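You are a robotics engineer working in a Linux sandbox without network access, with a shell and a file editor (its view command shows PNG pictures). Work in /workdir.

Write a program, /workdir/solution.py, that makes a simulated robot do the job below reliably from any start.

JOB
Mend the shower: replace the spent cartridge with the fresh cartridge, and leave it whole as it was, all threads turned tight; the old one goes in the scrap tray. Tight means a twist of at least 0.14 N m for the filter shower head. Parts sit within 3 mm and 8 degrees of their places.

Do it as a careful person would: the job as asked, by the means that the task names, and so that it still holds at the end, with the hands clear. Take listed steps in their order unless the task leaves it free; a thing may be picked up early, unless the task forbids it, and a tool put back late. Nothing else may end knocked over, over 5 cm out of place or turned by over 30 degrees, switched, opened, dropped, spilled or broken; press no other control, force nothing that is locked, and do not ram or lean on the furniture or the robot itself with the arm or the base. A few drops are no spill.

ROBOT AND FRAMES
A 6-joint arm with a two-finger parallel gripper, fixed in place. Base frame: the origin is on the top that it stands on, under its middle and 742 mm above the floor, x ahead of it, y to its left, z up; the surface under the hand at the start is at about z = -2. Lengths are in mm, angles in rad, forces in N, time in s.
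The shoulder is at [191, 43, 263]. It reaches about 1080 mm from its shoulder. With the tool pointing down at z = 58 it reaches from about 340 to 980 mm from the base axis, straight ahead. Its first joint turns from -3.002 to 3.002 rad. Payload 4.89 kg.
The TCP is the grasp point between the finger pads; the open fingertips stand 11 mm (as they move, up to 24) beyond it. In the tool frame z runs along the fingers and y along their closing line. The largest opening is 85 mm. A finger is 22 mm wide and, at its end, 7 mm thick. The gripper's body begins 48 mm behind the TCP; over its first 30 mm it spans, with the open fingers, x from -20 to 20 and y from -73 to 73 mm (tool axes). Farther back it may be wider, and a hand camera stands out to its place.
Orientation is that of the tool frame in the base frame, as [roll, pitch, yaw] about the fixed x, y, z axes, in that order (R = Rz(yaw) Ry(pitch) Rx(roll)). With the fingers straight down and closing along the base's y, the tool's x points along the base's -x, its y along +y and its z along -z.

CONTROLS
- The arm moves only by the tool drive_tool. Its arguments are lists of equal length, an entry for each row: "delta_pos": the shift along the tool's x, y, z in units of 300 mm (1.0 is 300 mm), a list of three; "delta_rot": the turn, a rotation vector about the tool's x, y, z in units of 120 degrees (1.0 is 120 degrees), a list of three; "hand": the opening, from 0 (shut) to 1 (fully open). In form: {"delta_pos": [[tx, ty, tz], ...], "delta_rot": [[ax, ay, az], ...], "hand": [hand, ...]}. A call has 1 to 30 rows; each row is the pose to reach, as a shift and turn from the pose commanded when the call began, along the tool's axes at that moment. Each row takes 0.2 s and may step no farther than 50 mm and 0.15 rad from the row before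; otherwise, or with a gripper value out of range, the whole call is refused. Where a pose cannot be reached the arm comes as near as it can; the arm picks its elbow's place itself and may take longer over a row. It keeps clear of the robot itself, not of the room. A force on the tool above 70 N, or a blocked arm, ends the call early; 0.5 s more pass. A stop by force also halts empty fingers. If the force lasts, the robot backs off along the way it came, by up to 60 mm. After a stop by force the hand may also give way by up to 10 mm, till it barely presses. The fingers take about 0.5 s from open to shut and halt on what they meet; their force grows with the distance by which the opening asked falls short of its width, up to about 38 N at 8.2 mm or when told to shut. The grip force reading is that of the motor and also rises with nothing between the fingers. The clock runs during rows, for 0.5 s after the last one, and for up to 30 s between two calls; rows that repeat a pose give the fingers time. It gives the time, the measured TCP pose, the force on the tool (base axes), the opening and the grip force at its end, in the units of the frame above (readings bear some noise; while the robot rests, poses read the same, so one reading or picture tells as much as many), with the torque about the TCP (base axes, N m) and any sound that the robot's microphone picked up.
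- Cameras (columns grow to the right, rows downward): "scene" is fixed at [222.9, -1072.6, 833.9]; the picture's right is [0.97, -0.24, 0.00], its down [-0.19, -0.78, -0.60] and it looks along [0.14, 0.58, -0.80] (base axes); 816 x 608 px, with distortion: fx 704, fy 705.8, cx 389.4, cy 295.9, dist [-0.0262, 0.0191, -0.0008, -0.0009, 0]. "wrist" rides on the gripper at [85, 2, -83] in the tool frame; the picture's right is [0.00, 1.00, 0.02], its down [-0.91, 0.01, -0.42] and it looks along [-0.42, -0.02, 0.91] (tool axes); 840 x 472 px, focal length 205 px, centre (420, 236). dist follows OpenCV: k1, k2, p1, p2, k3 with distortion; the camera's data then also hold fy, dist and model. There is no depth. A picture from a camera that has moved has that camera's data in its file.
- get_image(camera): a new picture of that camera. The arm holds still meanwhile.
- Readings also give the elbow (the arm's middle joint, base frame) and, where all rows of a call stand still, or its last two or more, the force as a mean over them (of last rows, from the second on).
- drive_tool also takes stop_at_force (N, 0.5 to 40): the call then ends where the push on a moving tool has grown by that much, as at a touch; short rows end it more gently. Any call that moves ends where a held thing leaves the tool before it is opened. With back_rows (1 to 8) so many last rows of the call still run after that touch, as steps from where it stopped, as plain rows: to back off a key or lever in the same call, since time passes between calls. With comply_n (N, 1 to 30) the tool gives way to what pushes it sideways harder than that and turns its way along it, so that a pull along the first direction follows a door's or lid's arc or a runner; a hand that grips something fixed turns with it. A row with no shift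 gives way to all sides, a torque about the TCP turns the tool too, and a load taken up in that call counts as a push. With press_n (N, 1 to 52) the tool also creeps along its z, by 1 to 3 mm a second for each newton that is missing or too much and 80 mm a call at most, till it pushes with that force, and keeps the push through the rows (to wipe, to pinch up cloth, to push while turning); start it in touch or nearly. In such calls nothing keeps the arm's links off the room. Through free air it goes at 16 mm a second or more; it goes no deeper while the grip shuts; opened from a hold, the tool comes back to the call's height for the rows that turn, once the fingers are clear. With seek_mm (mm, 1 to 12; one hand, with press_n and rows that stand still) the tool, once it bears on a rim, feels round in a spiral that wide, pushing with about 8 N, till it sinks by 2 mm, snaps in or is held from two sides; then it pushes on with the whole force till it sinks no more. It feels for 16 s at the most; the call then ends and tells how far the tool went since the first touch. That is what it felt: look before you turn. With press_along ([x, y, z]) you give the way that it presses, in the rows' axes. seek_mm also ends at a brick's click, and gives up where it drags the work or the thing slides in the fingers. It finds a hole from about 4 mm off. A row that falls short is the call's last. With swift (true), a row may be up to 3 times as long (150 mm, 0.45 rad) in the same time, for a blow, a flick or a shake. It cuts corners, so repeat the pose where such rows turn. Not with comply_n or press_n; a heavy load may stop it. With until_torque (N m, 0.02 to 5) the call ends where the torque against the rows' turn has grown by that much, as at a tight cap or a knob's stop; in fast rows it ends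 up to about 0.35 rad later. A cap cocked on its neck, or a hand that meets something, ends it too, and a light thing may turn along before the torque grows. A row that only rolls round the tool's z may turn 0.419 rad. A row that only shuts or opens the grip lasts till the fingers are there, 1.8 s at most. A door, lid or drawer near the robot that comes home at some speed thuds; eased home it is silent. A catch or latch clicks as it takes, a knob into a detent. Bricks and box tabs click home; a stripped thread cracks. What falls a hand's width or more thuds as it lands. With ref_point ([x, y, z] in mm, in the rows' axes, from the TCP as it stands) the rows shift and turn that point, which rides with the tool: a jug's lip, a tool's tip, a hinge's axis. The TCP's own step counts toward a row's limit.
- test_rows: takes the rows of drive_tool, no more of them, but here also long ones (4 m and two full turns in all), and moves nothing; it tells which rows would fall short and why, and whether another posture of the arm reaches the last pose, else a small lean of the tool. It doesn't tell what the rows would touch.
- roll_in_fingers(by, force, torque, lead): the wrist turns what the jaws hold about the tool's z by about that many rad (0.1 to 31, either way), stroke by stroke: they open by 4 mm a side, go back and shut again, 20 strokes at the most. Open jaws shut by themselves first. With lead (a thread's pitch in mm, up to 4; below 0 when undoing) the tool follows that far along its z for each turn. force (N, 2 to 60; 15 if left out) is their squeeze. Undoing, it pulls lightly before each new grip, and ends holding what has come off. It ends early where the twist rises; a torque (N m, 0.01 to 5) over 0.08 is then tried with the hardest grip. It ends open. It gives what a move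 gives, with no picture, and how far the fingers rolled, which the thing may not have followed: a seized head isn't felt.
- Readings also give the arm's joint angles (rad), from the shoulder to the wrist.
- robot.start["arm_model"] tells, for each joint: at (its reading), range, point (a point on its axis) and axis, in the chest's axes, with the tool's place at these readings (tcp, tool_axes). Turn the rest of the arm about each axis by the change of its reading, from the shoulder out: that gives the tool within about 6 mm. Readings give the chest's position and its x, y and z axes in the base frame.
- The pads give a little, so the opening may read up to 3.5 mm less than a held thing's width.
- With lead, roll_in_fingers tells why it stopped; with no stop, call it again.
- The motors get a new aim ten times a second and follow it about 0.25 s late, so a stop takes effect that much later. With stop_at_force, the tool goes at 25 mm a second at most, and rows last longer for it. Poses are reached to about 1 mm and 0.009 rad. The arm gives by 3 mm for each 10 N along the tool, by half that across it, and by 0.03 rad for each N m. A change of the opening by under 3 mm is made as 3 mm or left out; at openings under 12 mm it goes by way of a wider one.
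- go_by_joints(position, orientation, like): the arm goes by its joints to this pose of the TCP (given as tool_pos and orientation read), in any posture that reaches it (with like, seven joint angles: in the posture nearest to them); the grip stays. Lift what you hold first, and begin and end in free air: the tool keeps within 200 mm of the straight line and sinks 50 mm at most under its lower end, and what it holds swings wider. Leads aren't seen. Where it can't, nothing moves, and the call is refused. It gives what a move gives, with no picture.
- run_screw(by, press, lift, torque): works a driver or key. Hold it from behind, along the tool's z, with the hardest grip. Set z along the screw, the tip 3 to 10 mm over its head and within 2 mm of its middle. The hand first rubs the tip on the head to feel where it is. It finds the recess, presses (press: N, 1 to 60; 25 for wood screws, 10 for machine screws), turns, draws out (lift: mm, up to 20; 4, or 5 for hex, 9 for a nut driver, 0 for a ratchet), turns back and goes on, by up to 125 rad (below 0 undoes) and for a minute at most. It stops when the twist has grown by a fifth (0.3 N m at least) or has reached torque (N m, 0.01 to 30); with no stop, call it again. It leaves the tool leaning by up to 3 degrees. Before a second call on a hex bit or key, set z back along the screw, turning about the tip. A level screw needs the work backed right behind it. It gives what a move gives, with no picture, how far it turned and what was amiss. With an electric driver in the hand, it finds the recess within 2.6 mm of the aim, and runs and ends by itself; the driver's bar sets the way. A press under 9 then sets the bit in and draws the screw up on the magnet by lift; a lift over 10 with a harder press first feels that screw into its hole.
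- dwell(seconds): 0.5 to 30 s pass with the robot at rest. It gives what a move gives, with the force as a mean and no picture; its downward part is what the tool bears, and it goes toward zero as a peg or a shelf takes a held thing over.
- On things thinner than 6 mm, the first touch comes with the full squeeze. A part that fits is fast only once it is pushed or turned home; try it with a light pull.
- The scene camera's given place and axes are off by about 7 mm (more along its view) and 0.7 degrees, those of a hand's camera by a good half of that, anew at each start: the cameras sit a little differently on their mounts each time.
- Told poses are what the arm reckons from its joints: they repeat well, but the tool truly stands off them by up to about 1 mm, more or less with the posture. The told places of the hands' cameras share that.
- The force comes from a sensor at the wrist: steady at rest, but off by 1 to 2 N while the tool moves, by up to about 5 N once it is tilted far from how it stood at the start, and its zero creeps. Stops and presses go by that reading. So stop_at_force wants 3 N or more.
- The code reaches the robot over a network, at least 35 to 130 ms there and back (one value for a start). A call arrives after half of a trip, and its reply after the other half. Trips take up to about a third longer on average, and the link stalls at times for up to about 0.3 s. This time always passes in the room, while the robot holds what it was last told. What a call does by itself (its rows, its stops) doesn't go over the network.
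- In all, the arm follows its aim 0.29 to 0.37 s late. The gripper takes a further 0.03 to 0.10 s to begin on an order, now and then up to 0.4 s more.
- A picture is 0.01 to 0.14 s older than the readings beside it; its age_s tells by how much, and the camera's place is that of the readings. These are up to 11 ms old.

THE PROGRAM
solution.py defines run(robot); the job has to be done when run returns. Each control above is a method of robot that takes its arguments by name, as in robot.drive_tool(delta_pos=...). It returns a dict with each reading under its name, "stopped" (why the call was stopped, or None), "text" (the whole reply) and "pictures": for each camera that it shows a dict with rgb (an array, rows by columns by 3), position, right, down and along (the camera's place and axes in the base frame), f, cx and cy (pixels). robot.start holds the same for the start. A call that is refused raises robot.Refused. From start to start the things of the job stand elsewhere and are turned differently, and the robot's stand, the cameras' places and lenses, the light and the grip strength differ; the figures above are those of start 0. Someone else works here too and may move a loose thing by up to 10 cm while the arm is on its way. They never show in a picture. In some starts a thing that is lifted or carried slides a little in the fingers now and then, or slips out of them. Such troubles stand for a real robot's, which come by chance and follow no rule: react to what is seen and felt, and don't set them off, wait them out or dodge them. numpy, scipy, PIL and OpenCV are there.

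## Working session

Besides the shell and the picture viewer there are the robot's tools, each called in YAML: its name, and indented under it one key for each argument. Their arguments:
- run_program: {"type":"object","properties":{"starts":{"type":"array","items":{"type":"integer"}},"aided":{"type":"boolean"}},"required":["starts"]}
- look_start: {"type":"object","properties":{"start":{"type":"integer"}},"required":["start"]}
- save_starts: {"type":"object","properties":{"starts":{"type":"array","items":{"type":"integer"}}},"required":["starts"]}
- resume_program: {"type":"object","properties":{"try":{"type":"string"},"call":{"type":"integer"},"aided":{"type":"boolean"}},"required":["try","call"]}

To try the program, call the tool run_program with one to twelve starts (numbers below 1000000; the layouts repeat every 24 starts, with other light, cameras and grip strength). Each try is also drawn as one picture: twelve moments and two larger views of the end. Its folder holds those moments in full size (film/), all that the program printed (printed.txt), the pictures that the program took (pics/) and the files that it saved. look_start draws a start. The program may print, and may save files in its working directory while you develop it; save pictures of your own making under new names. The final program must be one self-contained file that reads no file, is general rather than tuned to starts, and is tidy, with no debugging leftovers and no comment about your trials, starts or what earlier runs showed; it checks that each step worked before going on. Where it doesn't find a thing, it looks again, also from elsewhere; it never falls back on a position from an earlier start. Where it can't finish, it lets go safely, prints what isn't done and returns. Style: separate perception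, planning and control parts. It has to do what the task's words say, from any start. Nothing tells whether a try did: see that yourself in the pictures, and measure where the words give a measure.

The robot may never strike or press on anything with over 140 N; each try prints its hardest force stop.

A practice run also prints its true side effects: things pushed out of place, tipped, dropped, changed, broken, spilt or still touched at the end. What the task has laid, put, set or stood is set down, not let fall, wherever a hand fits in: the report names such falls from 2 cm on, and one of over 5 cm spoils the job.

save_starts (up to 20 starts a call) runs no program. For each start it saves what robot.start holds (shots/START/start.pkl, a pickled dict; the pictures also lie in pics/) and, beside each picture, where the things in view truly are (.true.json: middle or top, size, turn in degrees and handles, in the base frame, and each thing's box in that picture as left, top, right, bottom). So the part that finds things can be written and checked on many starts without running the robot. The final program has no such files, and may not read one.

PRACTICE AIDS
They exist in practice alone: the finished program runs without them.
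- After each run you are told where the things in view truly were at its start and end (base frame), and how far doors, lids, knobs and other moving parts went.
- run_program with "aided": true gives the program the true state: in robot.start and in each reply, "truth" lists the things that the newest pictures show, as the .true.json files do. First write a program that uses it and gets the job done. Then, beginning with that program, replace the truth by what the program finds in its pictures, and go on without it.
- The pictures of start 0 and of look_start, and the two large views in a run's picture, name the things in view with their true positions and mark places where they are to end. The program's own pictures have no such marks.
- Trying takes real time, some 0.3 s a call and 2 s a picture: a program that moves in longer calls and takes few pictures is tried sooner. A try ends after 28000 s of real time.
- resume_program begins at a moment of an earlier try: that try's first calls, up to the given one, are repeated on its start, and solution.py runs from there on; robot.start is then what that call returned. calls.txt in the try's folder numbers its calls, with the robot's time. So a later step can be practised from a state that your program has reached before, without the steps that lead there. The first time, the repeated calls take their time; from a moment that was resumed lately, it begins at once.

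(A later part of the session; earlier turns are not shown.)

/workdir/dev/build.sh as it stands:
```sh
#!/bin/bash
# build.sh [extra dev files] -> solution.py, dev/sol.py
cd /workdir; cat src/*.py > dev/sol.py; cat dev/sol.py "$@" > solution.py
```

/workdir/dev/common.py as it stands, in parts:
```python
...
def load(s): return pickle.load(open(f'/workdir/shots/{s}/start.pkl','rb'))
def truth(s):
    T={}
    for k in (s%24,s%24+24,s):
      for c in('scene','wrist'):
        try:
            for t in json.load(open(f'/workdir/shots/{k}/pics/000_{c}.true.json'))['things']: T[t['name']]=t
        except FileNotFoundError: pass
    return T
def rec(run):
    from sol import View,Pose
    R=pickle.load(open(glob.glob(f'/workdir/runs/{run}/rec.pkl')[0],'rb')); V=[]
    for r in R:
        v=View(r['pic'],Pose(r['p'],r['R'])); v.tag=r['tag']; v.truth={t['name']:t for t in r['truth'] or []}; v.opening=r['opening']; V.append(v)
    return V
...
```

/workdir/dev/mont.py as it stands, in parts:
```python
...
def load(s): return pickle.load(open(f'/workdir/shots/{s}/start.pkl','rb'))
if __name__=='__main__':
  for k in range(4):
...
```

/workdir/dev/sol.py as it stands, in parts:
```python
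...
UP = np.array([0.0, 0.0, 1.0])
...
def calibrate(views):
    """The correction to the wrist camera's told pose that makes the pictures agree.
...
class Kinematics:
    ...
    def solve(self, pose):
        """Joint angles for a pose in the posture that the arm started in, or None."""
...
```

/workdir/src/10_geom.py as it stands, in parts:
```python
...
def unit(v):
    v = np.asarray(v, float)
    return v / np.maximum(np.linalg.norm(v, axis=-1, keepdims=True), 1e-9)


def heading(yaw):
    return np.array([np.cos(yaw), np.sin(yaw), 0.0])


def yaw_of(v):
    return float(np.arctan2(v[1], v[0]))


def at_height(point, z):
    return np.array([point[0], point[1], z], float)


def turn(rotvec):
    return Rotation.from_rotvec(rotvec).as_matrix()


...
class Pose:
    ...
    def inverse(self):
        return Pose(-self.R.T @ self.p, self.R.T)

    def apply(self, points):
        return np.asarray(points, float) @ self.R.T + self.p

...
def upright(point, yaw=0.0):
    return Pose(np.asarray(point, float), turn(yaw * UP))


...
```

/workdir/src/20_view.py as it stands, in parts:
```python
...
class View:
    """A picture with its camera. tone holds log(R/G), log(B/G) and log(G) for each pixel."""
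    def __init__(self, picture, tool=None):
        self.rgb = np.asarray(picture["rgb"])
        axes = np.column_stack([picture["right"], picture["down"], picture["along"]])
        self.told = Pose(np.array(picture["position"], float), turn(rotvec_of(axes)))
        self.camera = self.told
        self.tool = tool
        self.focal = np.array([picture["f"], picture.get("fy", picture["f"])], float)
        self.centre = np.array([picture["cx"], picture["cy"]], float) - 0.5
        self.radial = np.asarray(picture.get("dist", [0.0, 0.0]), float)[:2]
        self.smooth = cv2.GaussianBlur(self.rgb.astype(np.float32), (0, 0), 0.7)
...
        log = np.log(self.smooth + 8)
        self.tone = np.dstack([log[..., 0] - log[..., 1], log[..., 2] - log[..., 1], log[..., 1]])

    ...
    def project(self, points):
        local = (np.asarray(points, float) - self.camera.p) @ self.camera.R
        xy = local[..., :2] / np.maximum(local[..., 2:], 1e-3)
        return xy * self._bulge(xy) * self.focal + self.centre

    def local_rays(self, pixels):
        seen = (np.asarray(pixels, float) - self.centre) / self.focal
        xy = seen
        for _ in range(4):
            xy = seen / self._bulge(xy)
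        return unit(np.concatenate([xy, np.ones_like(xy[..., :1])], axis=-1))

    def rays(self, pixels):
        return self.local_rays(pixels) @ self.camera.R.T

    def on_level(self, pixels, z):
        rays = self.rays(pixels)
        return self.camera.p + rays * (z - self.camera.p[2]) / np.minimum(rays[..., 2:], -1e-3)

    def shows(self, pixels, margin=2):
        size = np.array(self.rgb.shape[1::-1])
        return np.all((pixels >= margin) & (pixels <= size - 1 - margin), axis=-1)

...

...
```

View /workdir/dev/a.png

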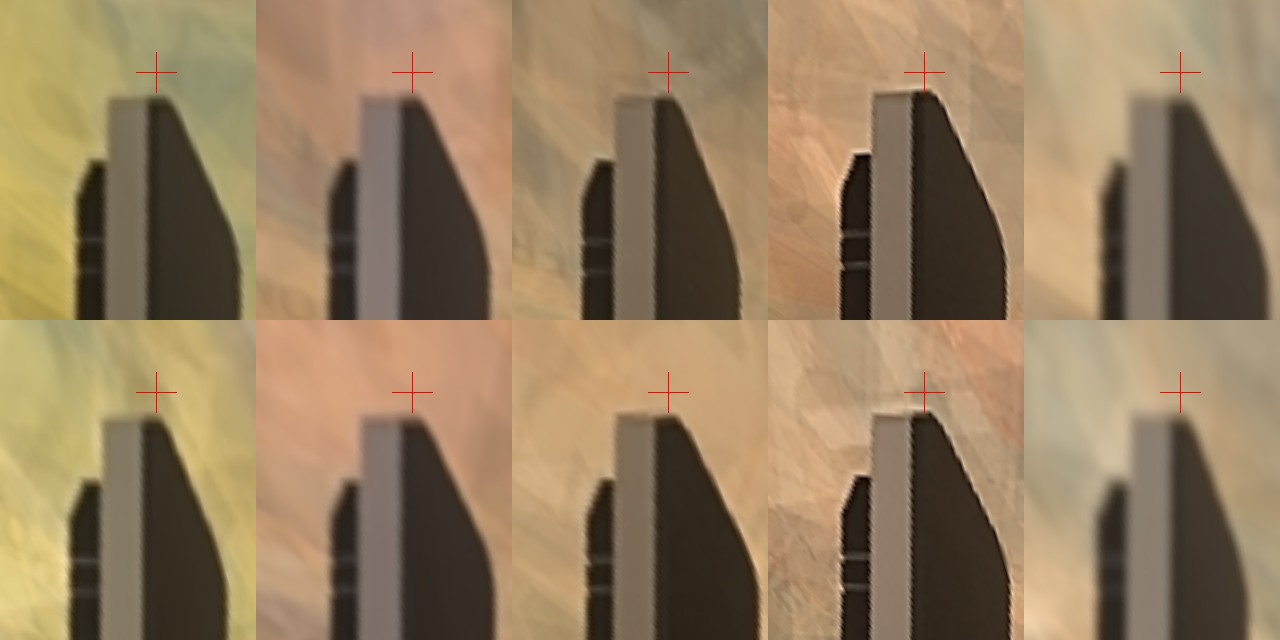

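```bash
cd /workdir; cat > src/30_shapes.py <<'E'
class Turned:
    """A solid of revolution. Its outline runs from foot to top as (radius, height, colour onward)."""

    def __init__(self, outline, place=upright([0, 0, 0])):
        self.r, self.z = np.array([corner[:2] for corner in outline], float).T
        self.colours = np.array([corner[2] for corner in outline[:-1]])
        self.normals = unit(np.column_stack([np.diff(self.z), -np.diff(self.r)]))
        self.place = place

    def contains(self, points, margin):
        local = self.place.inverse().apply(points)
        radius = np.hypot(local[..., 0], local[..., 1])
        z = local[..., 2]
        return (radius < np.interp(z, self.z + 1e-6 * np.arange(len(self.z)), self.r, -99, -99) + margin)

    def edges(self, eye):
        """Points and tangents of the lines that show from the eye: rims, stripes and flanks."""
        eye = self.place.inverse().apply(eye)
        distance, toward = np.hypot(*eye[:2]), yaw_of(eye)
        points, tangents = [], []
        for i in range(1, len(self.r) - 1):
            angles = toward + np.linspace(-np.pi, np.pi, int(20 + 2 * self.r[i]), endpoint=False)
            facing = [n[0] * (distance * np.cos(angles - toward) - self.r[i]) + n[1] * (eye[2] - self.z[i]) > 0
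                      for n in self.normals[i - 1:i + 1]]
            stripe = self.colours[i - 1] != self.colours[i]
            angles = angles[facing[0] | facing[1] if stripe else facing[0] ^ facing[1]]
            c, s = np.cos(angles), np.sin(angles)
            points.append(np.column_stack([self.r[i] * c, self.r[i] * s, 0 * c + self.z[i]]))
            tangents.append(np.column_stack([-s, c, 0 * c]))
        for i, n in enumerate(self.normals):
            reach = n[0] * self.r[i] - n[1] * (eye[2] - self.z[i])
            if abs(reach) < n[0] * distance:
                for side in (-1, 1):
                    out = heading(toward + side * np.arccos(reach / (n[0] * distance)))
                    a, b = (self.r[j] * out + self.z[j] * UP for j in (i, i + 1))
                    count = int(np.linalg.norm(b - a) / 2.5)
                    points.append(a + (np.arange(count)[:, None] + 0.5) / max(count, 1) * (b - a))
                    tangents.append(np.tile(unit(b - a), (count, 1)))
        return self.place.apply(np.vstack(points)), np.vstack(tangents) @ self.place.R.T


class Shape:
    """A part made of solids of revolution, at its usual size, with its foot at the origin."""

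    def __init__(self, name, *solids):
        self.name, self.solids = name, solids

    def contains(self, points, margin=-0.3):
        return np.any([solid.contains(points, margin) for solid in self.solids], axis=0)

    def edges(self, eye):
        points, tangents = (np.vstack(a) for a in zip(*(solid.edges(eye) for solid in self.solids)))
        sight = points[:, None] + unit(eye - points)[:, None] * np.geomspace(1, 130, 36)[:, None]
        seen = ~self.contains(sight).any(axis=1)
        return points[seen], tangents[seen]


E
cat > src/35_fit.py <<'E'
def edge_offsets(view, pixels, normals, reach):
    """How far along each normal the nearest clear edge lies, and how clear it is."""
    steps = np.arange(-reach - 1, reach + 1.01, 0.25)
    colours = np.sqrt(sample(view.smooth, pixels[:, None] + normals[:, None] * steps[:, None]) + 4)
    slope = ndimage.gaussian_filter1d(colours, 2.0, axis=1, order=1, mode="nearest") * 4
    strength = np.linalg.norm(slope, axis=2)
    left, middle, right = strength[:, :-2], strength[:, 1:-1], strength[:, 2:]
    steps = steps[1:-1]
    merit = np.minimum(middle, 1.0) * np.exp(-(steps / reach) ** 2)
    merit *= (middle > left) & (middle >= right) & (np.abs(steps) <= reach)
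    best = (np.arange(len(pixels)), merit.argmax(axis=1))
    between = 0.5 * (left[best] - right[best]) / np.minimum(left[best] - 2 * middle[best] + right[best], -1e-9)
    clarity = np.clip((middle[best] - 0.15) / 0.45, 0, 1) * (merit[best] > 0)
    return steps[best[1]] + 0.25 * np.clip(between, -1, 1), clarity


def match_edges(shape, pose, scale, view, reach):
    """The shape's edge points in a picture: (points, found pixels, normals, clarity)."""
    points, tangents = shape.edges(pose.inverse().apply(view.camera.p) / scale)
    pixels = view.project(pose.apply(scale * points))
    seen = view.unhidden(pixels)
    points, tangents, pixels = points[seen], tangents[seen], pixels[seen]
    if len(points) < 8:
        return None
    normals = unit(view.project(pose.apply(scale * (points + 0.1 * tangents))) - pixels)[:, ::-1] * [1, -1]
    offsets, clarity = edge_offsets(view, pixels, normals, reach)
    return points, pixels + normals * offsets[:, None], normals, clarity


@dataclass(frozen=True)
class Sighting:
    """Where a part is, its size against the usual one, and the share of its edges that agree."""
    pose: Pose
    scale: float
    support: float = 0.0


def fit_edges(shape, guess, views, slack, frame=None, reaches=(4, 3, 2, 1.5)):
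    """Move a shape till its edges lie on those in the pictures.

    slack gives the doubt in the guess: shifts along and turns about the axes of frame, and scale.
    """
    frame = frame or upright(guess.pose.p)
    slack = np.asarray(slack, float)
    free = slack > 0
    in_frame = frame.inverse() @ guess.pose

    def placed(x):
        change = np.zeros(7)
        change[free] = x * slack[free]
        return frame @ Pose(change[:3], turn(change[3:6])) @ in_frame, guess.scale + change[6]

    def misses(x, matches):
        pose, scale = placed(x)
        return np.concatenate([np.sum((view.project(pose.apply(scale * points)) - found) * normals, axis=1)
                               for view, (points, found, normals, _) in matches])

    x = np.zeros(free.sum())
    for reach in reaches:
        matches = [(view, match_edges(shape, *placed(x), view, reach)) for view in views]
        matches = [(view, match) for view, match in matches if match is not None]
        if not matches:
            return replace(guess, support=0.0)
        clarity = np.concatenate([match[3] for _, match in matches])
        for _ in range(4):
            miss = misses(x, matches)
            slopes = np.column_stack([misses(x + 0.01 * e, matches) - miss for e in np.eye(len(x))]) / 0.01
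            weighted = slopes.T * clarity / (1 + (miss / (0.35 * reach)) ** 2) ** 2
            x = x - np.linalg.solve(weighted @ slopes + np.eye(len(x)), weighted @ miss + x)
    support = np.mean((clarity > 0.1) & (np.abs(misses(x, matches)) < 0.8))
    return Sighting(*placed(x), float(support))


E
python3 - <<'E'
s=open('/workdir/src/20_view.py').read()
s=s.replace('''axis=-1)


def sample(''','''axis=-1)

    def unhidden(self, pixels):
        """Which pixels lie in the picture and beside the gripper."""
        return self.shows(pixels) & (sample(self.gripper, pixels) == 0)

    def mount(self, correction, opening):
        """Apply the wrist camera's calibration and mask the gripper at this opening."""
        self.camera = self.told @ correction
        self.gripper[:] = 0
        tip, inner = finger_reach(opening), opening / 2
        for side in (-1, 1):
            pad = [(x, y, z) for x in (-12, 12) for y in (inner - 0.5, inner + 13) for z in (tip, tip - 40)]
            links = [(x, y, z) for x in (-20, 20) for y, z in
                     ((inner, tip - 38), (inner + 26, tip - 38), (80, -55), (80, -90), (0, -90), (0, -48))]
            for corners in (pad, links):
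                pixels = self.project(self.tool.apply(np.array(corners) * [1, side, 1]))
                cv2.fillConvexPoly(self.gripper, cv2.convexHull(np.clip(pixels, -1e4, 1e4).astype(np.int32)), 255)
        return self


def sample(''')
s=s.replace("        log = np.log(self.smooth","        self.gripper = np.zeros(self.rgb.shape[:2], np.uint8)\n        log = np.log(self.smooth")
open('/workdir/src/20_view.py','w').write(s)
s=open('/workdir/src/10_geom.py').read()
s+='''def finger_reach(opening):
    """How far the fingertips stand beyond the TCP."""
    return float(np.interp(opening, [0, 22, 45, 68, 85], [24.0, 23.8, 21.8, 17.0, 11.0]))


'''
open('/workdir/src/10_geom.py','w').write(s)
E
dev/build.sh; cat >> dev/common.py <<'E'
def png(f,corr):
    from sol import View
    d=json.load(open(f[:-4]+'.json')); d['rgb']=cv2.imread(f)[...,::-1].copy(); v=View(d); v.camera=v.told@corr; return v
def overlay(v,items,size=320,pad=10,box=None):
    pts=[v.project(s.pose.apply(s.scale*sh.edges(s.pose.inverse().apply(v.camera.p)/s.scale)[0])) for sh,s in items]
    a=np.vstack(pts) if box is None else np.array(box); c=(a.min(0)+a.max(0))/2; h=min(300,(a.max(0)-a.min(0)).max()/2+pad); k=size/(2*h)
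    M=np.array([[k,0,size/2-k*c[0]],[0,k,size/2-k*c[1]]]); im=cv2.warpAffine(v.rgb[...,::-1],M,(size,size),flags=cv2.INTER_CUBIC)
    im=cv2.convertScaleAbs(im,alpha=min(2.5,235/max(1,np.percentile(im,99))))
    for P,col in zip(pts,[(255,0,255),(0,255,0),(0,255,255),(255,255,0)]):
        for p,u in zip(P,v.unhidden(P)):
            if u and np.abs(p).max()<1e4: cv2.circle(im,tuple(np.round(M@[*p,1]).astype(int).tolist()),1,col,-1)
    return im
def sheet(ims,cols,out='/workdir/dev/a.png'):
    ims=list(ims)
    while len(ims)%cols: ims.append(ims[0]*0)
    cv2.imwrite(out,np.vstack([np.hstack(ims[i:i+cols]) for i in range(0,len(ims),cols)]))
E
cat > dev/t.py <<'E'
from common import *
from sol import *
V=rec('011_start0'); c,P=calibrate(V[1:13]); pickle.dump(c,open('c0.pkl','wb'))
ims=[]
def ortho(v,c,z0,z1,front):
    u=unit(at_height(v.camera.p-c,0)); w=np.cross(UP,u)
    yy,zz=np.meshgrid(np.arange(-40,40,.2),np.arange(z1,z0,-.2))
    im=sample(v.rgb,v.project(c+yy[...,None]*w+zz[...,None]*UP+front*u))[...,::-1].copy()
    for z in range(0,z1,10): cv2.putText(im,f'-{z}',(0,int((z1-z)*5)+4),0,.4,(255,0,255),1)
    im[::50,::25]=(255,0,255); im[1::50,::25]=(255,0,255)
    return im
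H=np.array([453.6,-540.6,106.7])
ims.append(ortho(png('../runs/004_start0/pics/006_wrist.png',c),H,-10,130,0))
ims.append(ortho(png('../runs/004_start0/pics/012_wrist.png',c),H,-10,130,0))
f=sorted(glob.glob('../runs/007_start0/pics/*wrist.png')); print([x[-13:-10] for x in f][-30:])
v=png(f[-11],c)
ims.append(ortho(v,np.array([377.3,-238,6]),-10,130,11.4))
ims.append(ortho(png(f[-25],c),np.array([453.6,-540.6,6]),10,150,11.5))
sheet(ims,4)
E
cd dev; python3 t.py
```

```text
['066', '068', '070', '072', '075', '078', '080', '088', '091', '095', '097', '102', '105', '107', '115', '117', '123', '126', '131', '134', '136', '142', '145', '148', '155', '160', '163', '166', '176', '178']
```

View /workdir/dev/a.png

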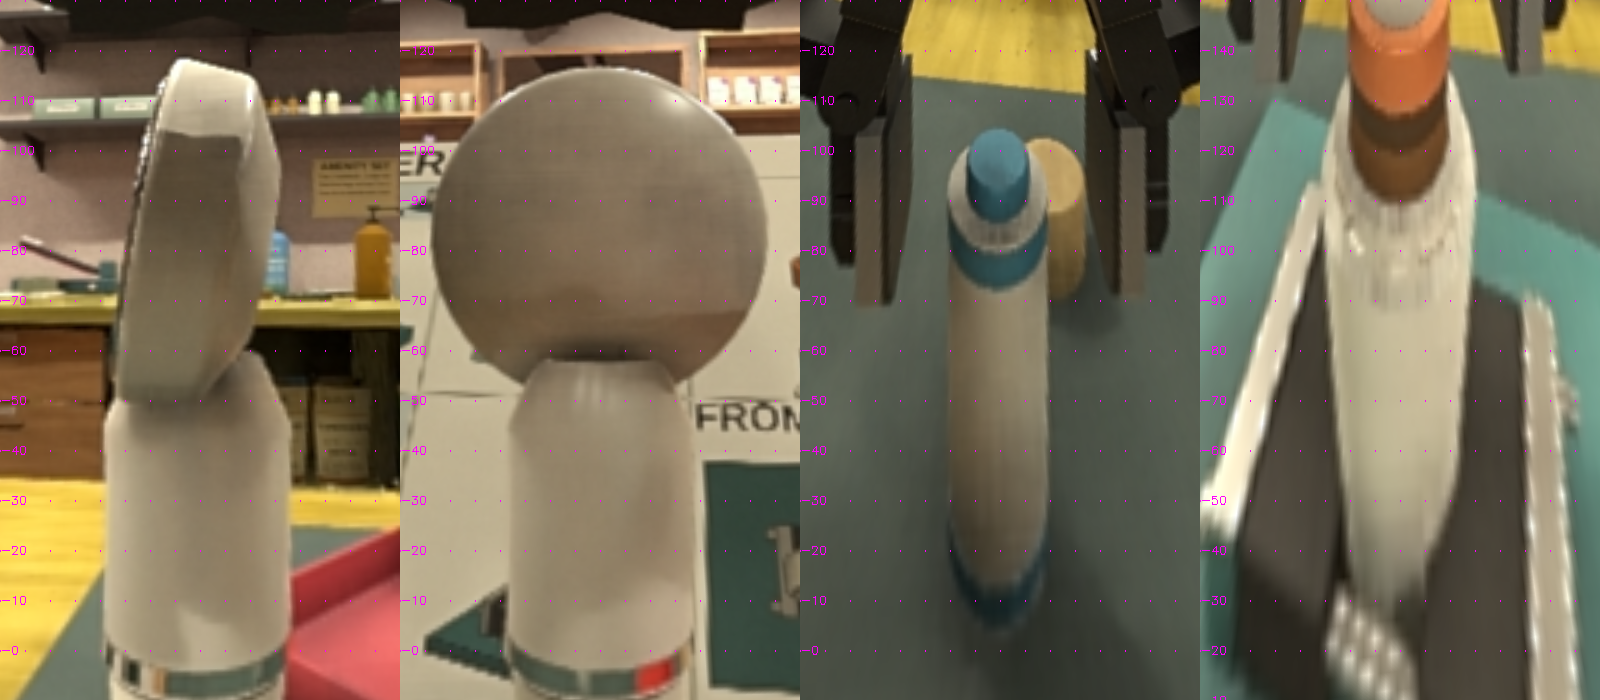

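```bash
cd /workdir/dev; cat > dims.py <<'E'
from common import *
from sol import *
from scipy.spatial import cKDTree
import os
def head(d):
    ring,rn,zn,rt,zt,cy,cz,tilt,rf,f0,f1,b0,b1,rb,rc,bc=d
    return Shape('head',Turned([(0,0,'dark'),(rn,0,'chrome'),(rn,ring,'white'),(rn,zn,'white'),(rt,zt,'white'),(0,zt,None)]),
      Turned([(0,f0,'chrome'),(rf,f0,'white'),(32.5,f1-1.4,'white'),(33.9,f1,'white'),(33.9,b0,'white'),(rc,bc,'white'),(rb,b1,'white'),(0,b1,None)],Pose(np.array([0,cy,cz]),turn([np.radians(90+tilt),0,0]))))
def cart(d):
    r,rn,zs,b0,b1,l0=d
    return Shape('c',Turned([(0,0,'blue'),(r,0,'blue'),(r,l0,'white'),(r,b0,'blue'),(r,b1,'white'),(r,zs,'white'),(rn,zs,'blue'),(rn,87,'blue'),(0,87,None)]))
def cap(d):
    r,h,rm,ch=d
    return Shape('cap',Turned([(0,0,'dark'),(r,0,'orange'),(r,h-ch,'orange'),(r-ch,h,'orange'),(rm,h,'mesh'),(0,h,None)]))
def handle(d):
    r0,r1,z1,rt,zt,rb=d
    return Shape('h',Turned([(r0,55,'white'),(r1,z1,'white'),(rt,z1,'white'),(rt,zt,'white'),(rb,zt,'dark'),(0,zt,None)]))
def tune(make,d0,groups,sig=1.0,it=4):
    d=np.array(d0,float)
    for k in range(it):
        sh=make(d); fits=[fit_edges(sh,g,V,sl) for g,V,sl in groups]; groups=[(f,V,sl) for f,(g,V,sl) in zip(fits,groups)]
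        M=[[(v,match_edges(sh,f.pose,f.scale,v,2.5 if k<2 else 1.5)) for v in V] for f,V,_ in groups]
        def res(x):
            sh=make(x[:len(d)]); o=[(x[:len(d)]-d0)/sig*.3,x[len(d):]*.3]
            for i,((f,V,sl),m) in enumerate(zip(groups,M)):
                y=x[len(d)+7*i:][:7]*sl; pose=Pose(f.pose.p+y[:3],turn(y[3:6])@f.pose.R); s=f.scale+y[6]
                for v,(_,found,n,w) in m:
                    P,T=sh.edges(pose.inverse().apply(v.camera.p)/s); p=v.project(pose.apply(s*P)); nn=unit(v.project(pose.apply(s*(P+.1*T)))-p)[:,::-1]*[1,-1]
                    j=cKDTree(np.c_[p,3*n_sym(nn)]).query(np.c_[found,3*n_sym(n)])[1]; o.append(np.sum((found-p[j])*unit(n+nn[j]*np.sign(np.sum(n*nn[j],1))[:,None]),1)*np.sqrt(w))
            return np.concatenate(o)
        d=least_squares(res,np.r_[d,np.zeros(7*len(groups))],loss='cauchy',f_scale=.4,max_nfev=5).x[:len(d)]
    print(np.round(d,2).tolist()); sh=make(d); ims=[]
    for g,V,sl in groups:
        f=fit_edges(sh,g,V,sl); print('  ',f.pose.p,round(np.degrees(f.pose.yaw),1),round(f.scale,3),round(f.support,2)); ims+=[overlay(v,[(sh,f)],260,6) for v in V]
    return ims
def n_sym(n): return np.c_[n[:,0]**2-n[:,1]**2,2*n[:,0]*n[:,1]]
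if __name__=='__main__':
    c=pickle.load(open('c0.pkl','rb')); V=rec('011_start0'); [v.mount(c,85) for v in V]; m=V[0].told.inverse()@V[0].tool
    def P(run,n,op):
        v=png(f'../runs/{run}_start0/pics/{n}_wrist.png',c); v.tool=v.told@m; return v.mount(c,op)
    ims=[]
    S=lambda p,y=0:Sighting(upright(p,np.radians(y)),1.)
    ims+=tune(head,[4.5,18.4,46,12.5,59,0,83,10,30,-11.5,-9.3,6,14,13,31,9],[(S([453.6,-540.6,106.7],108),[P('004','006',85),P('004','012',85),P('003','010',85)]+V[9:13],[3,3,3,0,0,.1,0]),(S([329.7,-429.8,6],-72),[P('007','068',85),P('007','070',85)],[3,3,1,0,0,.1,0])])
    ims+=tune(cart,[11.3,7,80,72,79,7],[(S([377.3,-238,6]),[P('007','131',45),P('007','134',45)]+V[14:],[3,3,3,0,0,0,0])])[:3]
    ims+=tune(cap,[12,12.5,8,1],[(S([453.6,-540.6,133]),[P('007','072',85),P('007','075',45),P('007','078',45)],[3,3,.5,0,0,0,0]),(S([330,-560,6]),[P('007','095',45),P('007','097',45)],[3,3,.5,0,0,0,0])])[1:]
    ims+=tune(handle,[15,17,99,15.5,109,12.4],[(S([453.6,-540.6,6]),[P('007','126',45),P('006','125',45)],[1,1,.3,0,0,0,0])])
    sheet(ims,6)
E
time python3 dims.py
```

```text
[4.39, 18.64, 44.06, 12.44, 58.98, -0.09, 82.05, 9.63, 29.56, -12.76, -7.65, 7.16, 13.35, 12.54, 31.71, 9.05]
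   [ 454.15 -540.68  108.45] 108.3 1.0 0.49
   [ 329.58 -429.62    7.  ] -71.3 1.0 0.54
[11.49, 7.31, 81.25, 72.95, 79.94, 12.1]
   [ 377.59 -237.34    5.07] 0.0 1.0 0.89
[11.63, 13.15, 8.41, 0.25]
   [ 454.02 -540.16  132.43] 0.0 1.0 0.95
   [ 331.03 -559.63    4.48] 0.0 1.0 0.96Traceback (most recent call last):
  File "/workdir/dev/dims.py", line 46, in <module>
    ims+=tune(handle,[15,17,99,15.5,109,12.4],[(S([453.6,-540.6,6]),[P('007','126',45),P('006','125',45)],[1,1,.3,0,0,0,0])])
                                                                                       ~^^^^^^^^^^^^^^^^
  File "/workdir/dev/dims.py", line 40, in P
    v=png(f'../runs/{run}_start0/pics/{n}_wrist.png',c); v.tool=v.told@m; return v.mount(c,op)
  File "/workdir/dev/common.py", line 20, in png
    d=json.load(open(f[:-4]+'.json')); d['rgb']=cv2.imread(f)[...,::-1].copy(); v=View(d); v.camera=v.told@corr; return v
                ~~~~^^^^^^^^^^^^^^^^
FileNotFoundError: [Errno 2] No such file or directory: '../runs/006_start0/pics/125_wrist.json'

real	0m18.138s
user	0m20.102s
sys	0m0.313s
```

View /workdir/dev/a.png

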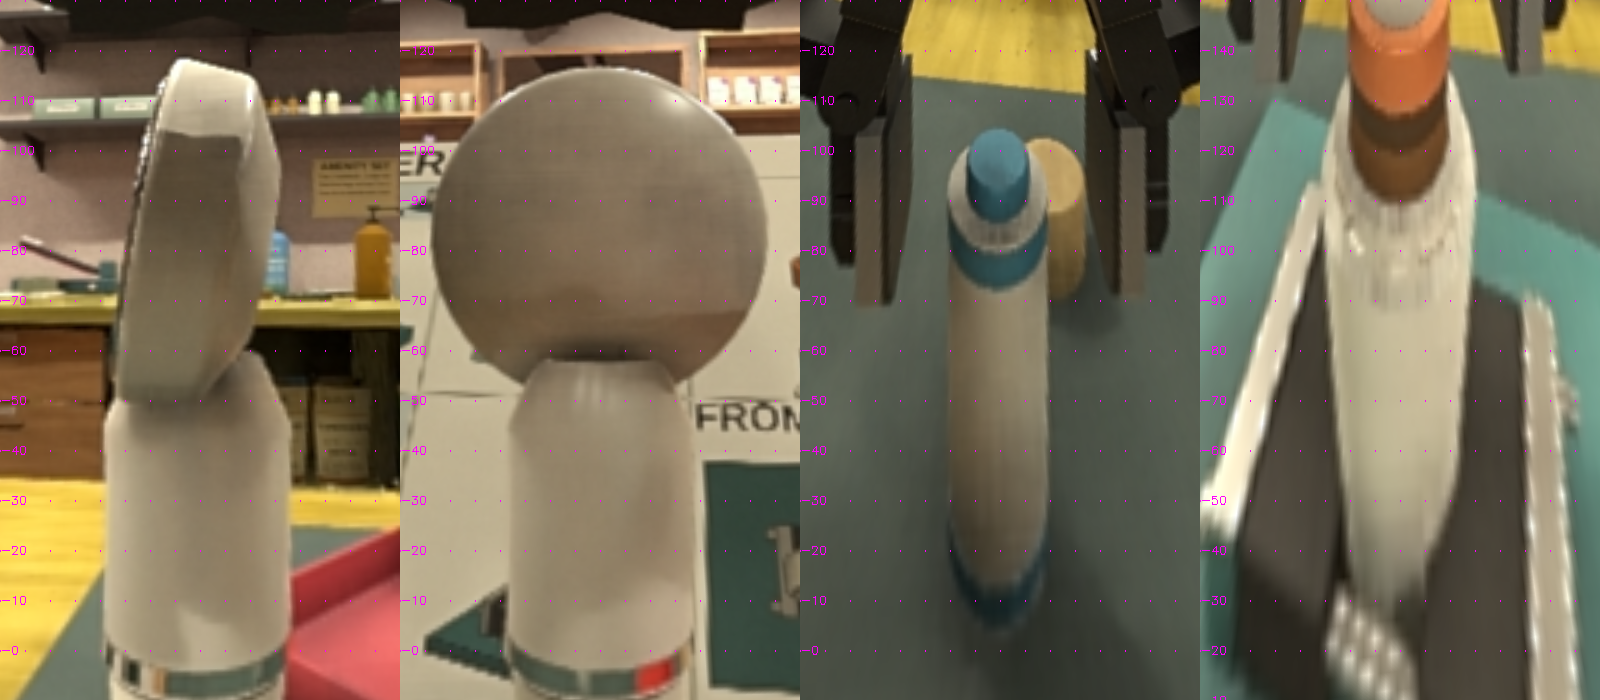

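```bash
cd /workdir/dev; sed -i "s/Pose(np.array(\[0,cy,cz\]),turn(\[np.radians(90+tilt),0,0\]))/Pose(np.array([cy,0,cz]),turn([0,-np.radians(90+tilt),0]))/; s/106.7\],108)/106.7],18)/; s/6\],-72)/6],-162)/; s/,P('006','125',45)//; s/453.6,-540.6,6\]/454,-540.4,5.3]/" dims.py; python3 dims.py
```

```text
[6.8, 18.6, 46.85, 14.35, 55.66, 0.4, 82.44, 10.79, 30.15, -10.26, -8.94, -0.78, 13.11, 19.23, 32.75, 5.12]
   [ 454.1  -540.62  106.02] 18.0 1.0 0.8
   [ 329.53 -429.66    4.67] -162.1 1.0 0.87
[11.49, 7.31, 81.25, 72.95, 79.94, 12.1]
   [ 377.59 -237.34    5.07] 0.0 1.0 0.89
[11.63, 13.15, 8.41, 0.25]
   [ 454.02 -540.16  132.43] 0.0 1.0 0.95
   [ 331.03 -559.63    4.48] 0.0 1.0 0.96
[15.13, 17.73, 99.48, 14.94, 108.82, 11.48]
   [ 453.94 -540.17    5.27] 0.0 1.0 0.91
```

View /workdir/dev/a.png

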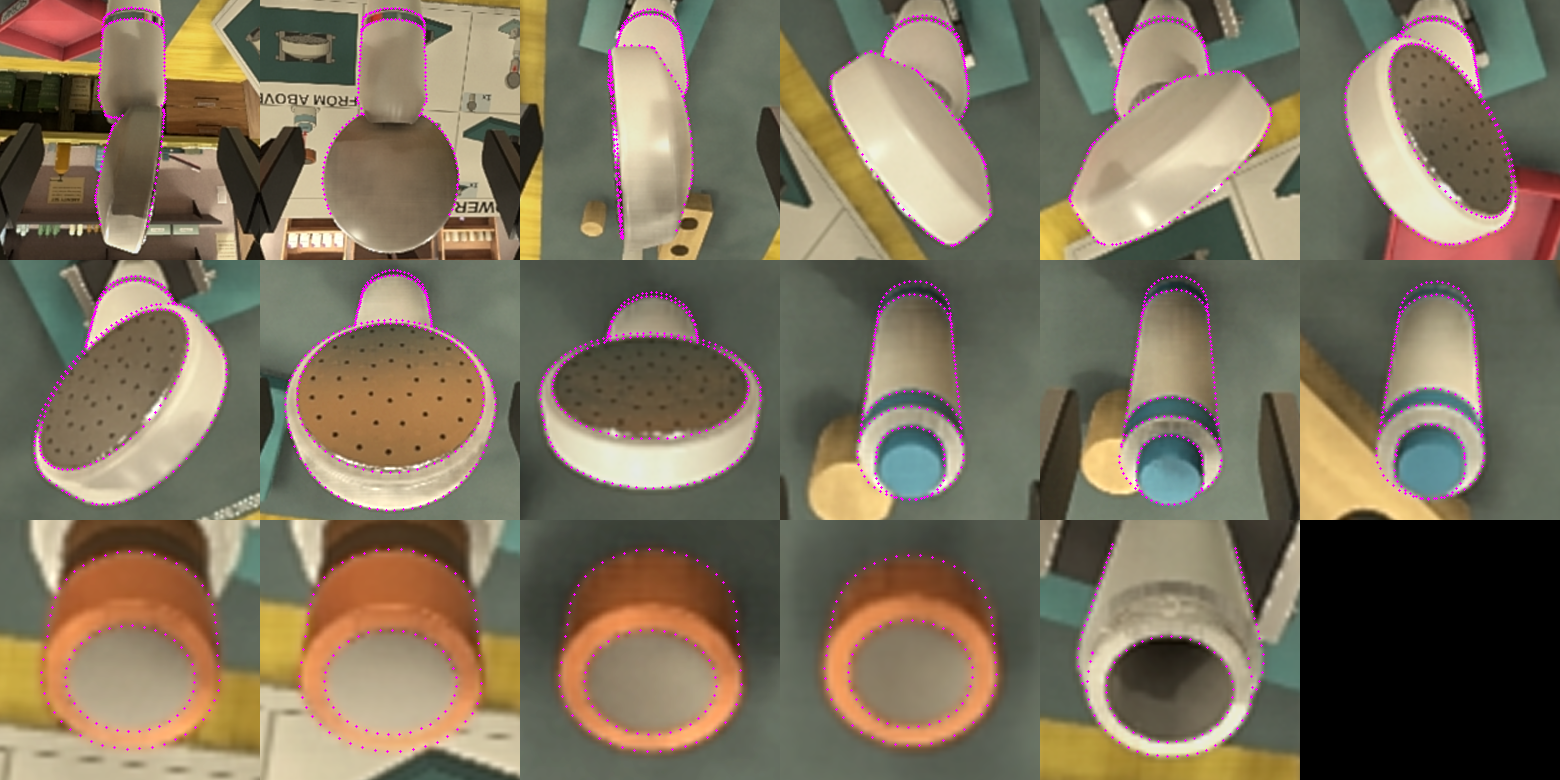

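```bash
cd /workdir; python3 - <<'E'
s=open('src/30_shapes.py').read()
s=s.replace('''@ self.place.R.T


class Shape:''','''@ self.place.R.T

    def skin(self):
        """Points spread over the surface, with their normals and colours."""
        spacing = max(2.0, self.r.max() / 4)
        for i, n in enumerate(self.normals):
            count = int(np.hypot(self.r[i + 1] - self.r[i], self.z[i + 1] - self.z[i]) / spacing + 0.4)
            for share in (np.arange(count) + 0.5) / max(count, 1):
                r, z = (a[i] + share * (a[i + 1] - a[i]) for a in (self.r, self.z))
                for angle in np.linspace(0, 2 * np.pi, int(3 + 6 * r / spacing), endpoint=False):
                    out = heading(angle)
                    yield self.place.apply(r * out + z * UP), self.place.R @ (n[0] * out + n[1] * UP), self.colours[i]


class Shape:''')
s=s[:s.index("    def __init__(self, name, *solids)")]+'''    def __init__(self, name, *solids):
        self.name, self.solids = name, solids
        skin = [spot for solid in solids for spot in solid.skin()]
        self.skin, self.normals, self.colours = (np.array(column) for column in zip(*skin))

    def contains(self, points, margin=-0.3):
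        return np.any([solid.contains(points, margin) for solid in self.solids], axis=0)

    def _in_sight(self, points, eye):
        sight = points[:, None] + unit(eye - points)[:, None] * np.geomspace(1, 130, 36)[:, None]
        return ~self.contains(sight).any(axis=1)

    def edges(self, eye):
        points, tangents = (np.vstack(a) for a in zip(*(solid.edges(eye) for solid in self.solids)))
        seen = self._in_sight(points, eye)
        return points[seen], tangents[seen]

    def front(self, eye):
        """The skin's points that face the eye, with their colours."""
        seen = np.sum(unit(eye - self.skin) * self.normals, axis=1) > 0.25
        seen[seen] = self._in_sight(self.skin[seen], eye)
        return self.skin[seen], self.colours[seen]


def cartridge_shape(name, body, trim):
    return Shape(name, Turned([(0, 0, trim), (11.4, 0, trim), (11.4, 11, body), (11.4, 73, trim), (11.4, 79.9, body),
                               (11.4, 81.2, body), (7.3, 81.2, trim), (7.3, CARTRIDGE_HEIGHT, trim),
                               (0, CARTRIDGE_HEIGHT, None)]))


FRESH = cartridge_shape("fresh cartridge", "white", "blue")
SPENT = cartridge_shape("spent cartridge", "brown", "umber")
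CAP = Shape("sieve cap", Turned([(0, 0, "hollow"), (8.0, 0, "orange"), (11.8, 0, "orange"), (11.8, 12.1, "orange"),
                                 (11.1, CAP_HEIGHT, "orange"), (8.4, CAP_HEIGHT, "mesh"), (0, CAP_HEIGHT, None)]))
HANDLE = Shape("handle", Turned([(15.1, 55, "white"), (17.7, 99.4, "white"), (15.0, 99.4, "white"),
                                 (15.0, MOUTH_LEVEL, "white"), (11.6, MOUTH_LEVEL, "hollow"), (0, MOUTH_LEVEL, None)]))
HEAD = Shape("shower head",
             Turned([(0, 0, "hollow"), (18.6, 0, "chrome"), (18.6, 6.5, "white"), (18.6, 46.5, "white"),
                     (13.2, 58, "white"), (0, 58, None)]),
             Turned([(0, -10.3, "chrome"), (30.1, -10.3, "white"), (32.5, -10.3, "white"), (33.9, -8.9, "white"),
                     (33.9, -0.8, "white"), (32.7, 5.1, "white"), (19.2, 13.1, "white"), (0, 13.1, None)],
                    Pose(np.array([0.4, 0.0, DISC_LEVEL]), turn([0.0, -np.radians(100.8), 0.0]))))


'''
open('src/30_shapes.py','w').write(s)
E
cat > src/05_const.py <<'E'
# The kit at its usual size; the size at hand is measured on the head. Levels are above the mat.
MAT_WIDTH = 316.0
MAT_THICKNESS = 8.0
PLATE_LEVEL = 12.0
MOUTH_LEVEL = 109.0
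CARTRIDGE_LEVEL = 46.5
CAP_LEVEL = 127.5
HEAD_LEVEL = 99.5
CARTRIDGE_HEIGHT = 87.0
CAP_HEIGHT = 12.8
HEAD_HEIGHT = 117.0
DISC_LEVEL = 82.2

FULL_OPENING = 85.0
JOINT_MARGINS = np.array([0.1, 0.1, 0.15, 0.1, 0.1, 0.1])


E
dev/build.sh; cat > dev/t.py <<'E'
from common import *
from sol import *
for s in (0,2,11,15,20):
    V=rec(f'011_start{s}'); c,P=calibrate(V[1:13]); [v.mount(c,85) for v in V]; T=truth(s); pickle.dump((c,P),open(f'../runs/011_start{s}/cal.pkl','wb'))
    mt=np.array([f[2] for f in map(find_tray_on_mat,V[:9]) if f]); m=np.median(mt,0); print(s,'mat',m,mt.std(0))
    h=T['filter shower head']; f=T['fresh cartridge']; k=T['clamped shower handle']
    H=fit_edges(HEAD,Sighting(upright(at_height(h['centre'],h['foot_top_z'][0]),np.radians(h['yaw']-90)),1),V[9:13],[3,3,3,0,0,.2,.03],reaches=(6,4,3,2,1.5))
    F=fit_edges(FRESH,Sighting(upright(at_height(f['centre'],f['foot_top_z'][0])),H.scale),V[14:],[3,3,3,0,0,0,0])
    print('  head',H.pose.p-at_height(h['centre'],h['foot_top_z'][0]),round(H.scale*117,1),h['size'][2],round(H.support,2),'fresh',F.pose.p-at_height(f['centre'],f['foot_top_z'][0]),round(F.support,2))
    q=lambda a:' '.join(str(x) for x in np.percentile(np.vstack(a)-m,[10,50,90],axis=0).T)
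    for sh,S,W,cols in((HEAD,H,V[9:13],['white']),(FRESH,F,V[13:],['white','blue'])):
        for col in cols:
            a=[]
            for v in W:
                p,cc=sh.front(S.pose.inverse().apply(v.camera.p)/S.scale); a.append(sample(v.tone,v.project(S.pose.apply(S.scale*p[cc==col]))))
            print('   ',sh.name[:5],col,q(a))
    pl=upright(at_height(k['centre'],k['foot_top_z'][0]+12),np.radians(k['yaw'])).apply([(x,y,0) for x in(-60,-50,50,60) for y in(-42,-35,35,42)])
    print('    plate',q([sample(v.tone,v.project(pl)) for v in V[9:13]]))
    if s==0:
      for sh,p,n in((CAP,[454,-540.2,132.6],'072'),(CAP,[331,-559.6,5],'097'),(SPENT,[454,-540.2,51.6],'105'),(SPENT,[407,-730,9],'123')):
        v=png(f'../runs/007_start0/pics/{n}_wrist.png',c); S=fit_edges(sh,Sighting(upright(p),1),[v],[2,2,.5,0,0,0,0]); pp,cc=sh.front(v.camera.p-S.pose.p); k=pp[:,2]>(63 if n=='105' else -1)
        for col in set(cc): print('   ',sh.name,round(S.support,2),col,q([sample(v.tone,v.project(S.pose.apply(pp[(cc==col)&k])))]))
E
cd dev; python3 t.py
```

```text
0 mat [-0.07 -0.14  4.68] [0.   0.   0.05]
  head [ 1.11  0.36 -0.63] 116.8 117.0 0.88 fresh [ 0.68  0.87 -0.27] 0.89
    showe white [0.12 0.15 0.16] [-0.06 -0.03 -0.01] [0.3  0.55 0.75]
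    fresh white [0.07 0.14 0.2 ] [-0.14 -0.06  0.01] [-0.35  0.12  0.57]
    fresh blue [-0.35 -0.17 -0.02] [0.02 0.11 0.19] [-0.61 -0.04  0.35]
    plate [-0.29 -0.24  0.15] [-0.03  0.02  0.03] [0.09 0.21 0.43]
    sieve cap 0.98 orange [0.41 0.53 0.62] [-0.46 -0.34 -0.29] [-0.17 -0.02  0.48]
    sieve cap 0.98 mesh [0.15 0.19 0.23] [-0.09 -0.05 -0.04] [0.24 0.35 0.43]
    sieve cap 0.95 orange [0.43 0.51 0.62] [-0.46 -0.32 -0.21] [-0.42 -0.27  0.39]
    sieve cap 0.95 mesh [0.16 0.2  0.25] [-0.1  -0.06 -0.04] [0.12 0.19 0.29]
    spent cartridge 0.61 brown [0.33 0.41 0.45] [-0.4  -0.32 -0.24] [-0.6  -0.48 -0.33]
    spent cartridge 0.61 umber [0.22 0.33 0.39] [-0.37 -0.29 -0.07] [-0.85 -0.67  0.01]
    spent cartridge 0.85 brown [0.44 0.61 0.68] [-0.41 -0.34 -0.22] [-0.64 -0.43 -0.06]
    spent cartridge 0.85 umber [0.3  0.43 0.83] [-0.47 -0.2  -0.08] [-0.7  -0.44 -0.  ]
2 mat [-0.05 -0.01  4.69] [0.   0.   0.05]
  head [-0.14  0.55 -1.23] 121.1 120.0 0.85 fresh [-0.29  0.46 -0.05] 0.84
    showe white [0.12 0.14 0.16] [-0.04 -0.02 -0.  ] [0.31 0.47 0.65]
    fresh white [0.08 0.15 0.19] [-0.07 -0.04  0.01] [-0.15  0.22  0.47]
    fresh blue [-0.4  -0.17 -0.02] [0.03 0.11 0.17] [-0.52  0.    0.36]
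    plate [-0.27 -0.22  0.14] [-0.03  0.05  0.05] [-0.07  0.34  0.41]
11 mat [-0.01 -0.14  4.83] [0.   0.   0.03]
  head [ 0.54 -0.61  0.54] 114.2 114.0 0.92 fresh [-0.39 -0.71  0.74] 0.94
    showe white [0.06 0.1  0.12] [-0.04 -0.03  0.  ] [0.44 0.58 0.66]
    fresh white [0.04 0.1  0.11] [-0.07 -0.05  0.04] [0.07 0.34 0.55]
    fresh blue [-0.27 -0.18 -0.06] [0.12 0.2  0.26] [-0.31  0.04  0.38]
    plate [-0.24 -0.2   0.06] [0.01 0.02 0.03] [0.26 0.33 0.49]
15 mat [ 0.   -0.12  4.34] [0.   0.   0.04]
  head [ 0.06  0.19 -2.12] 122.2 122.0 0.84 fresh [ 0.08  0.23 -2.08] 0.93
    showe white [0.09 0.1  0.12] [-0.01  0.    0.02] [0.34 0.54 0.65]
    fresh white [0.03 0.09 0.13] [-0.1  -0.05  0.02] [-0.33  0.05  0.4 ]
    fresh blue [-0.33 -0.26 -0.09] [0.07 0.17 0.21] [-0.66 -0.22  0.16]
    plate [-0.21 -0.18  0.11] [-0.01  0.02  0.03] [-0.18  0.24  0.47]
20 mat [-0.06 -0.08  4.81] [0.   0.   0.03]
  head [ 0.75 -0.66 -0.37] 116.5 116.0 0.76 fresh [ 0.09 -0.56 -0.37] 0.83
    showe white [0.07 0.1  0.13] [-0.1  -0.08 -0.03] [0.2  0.42 0.54]
    fresh white [0.04 0.1  0.11] [-0.04 -0.02  0.04] [-0.04  0.3   0.57]
    fresh blue [-0.28 -0.1  -0.01] [0.07 0.12 0.2 ] [-0.34  0.18  0.39]
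    plate [-0.28 -0.23  0.12] [-0.1   0.02  0.03] [-0.23  0.27  0.36]
```

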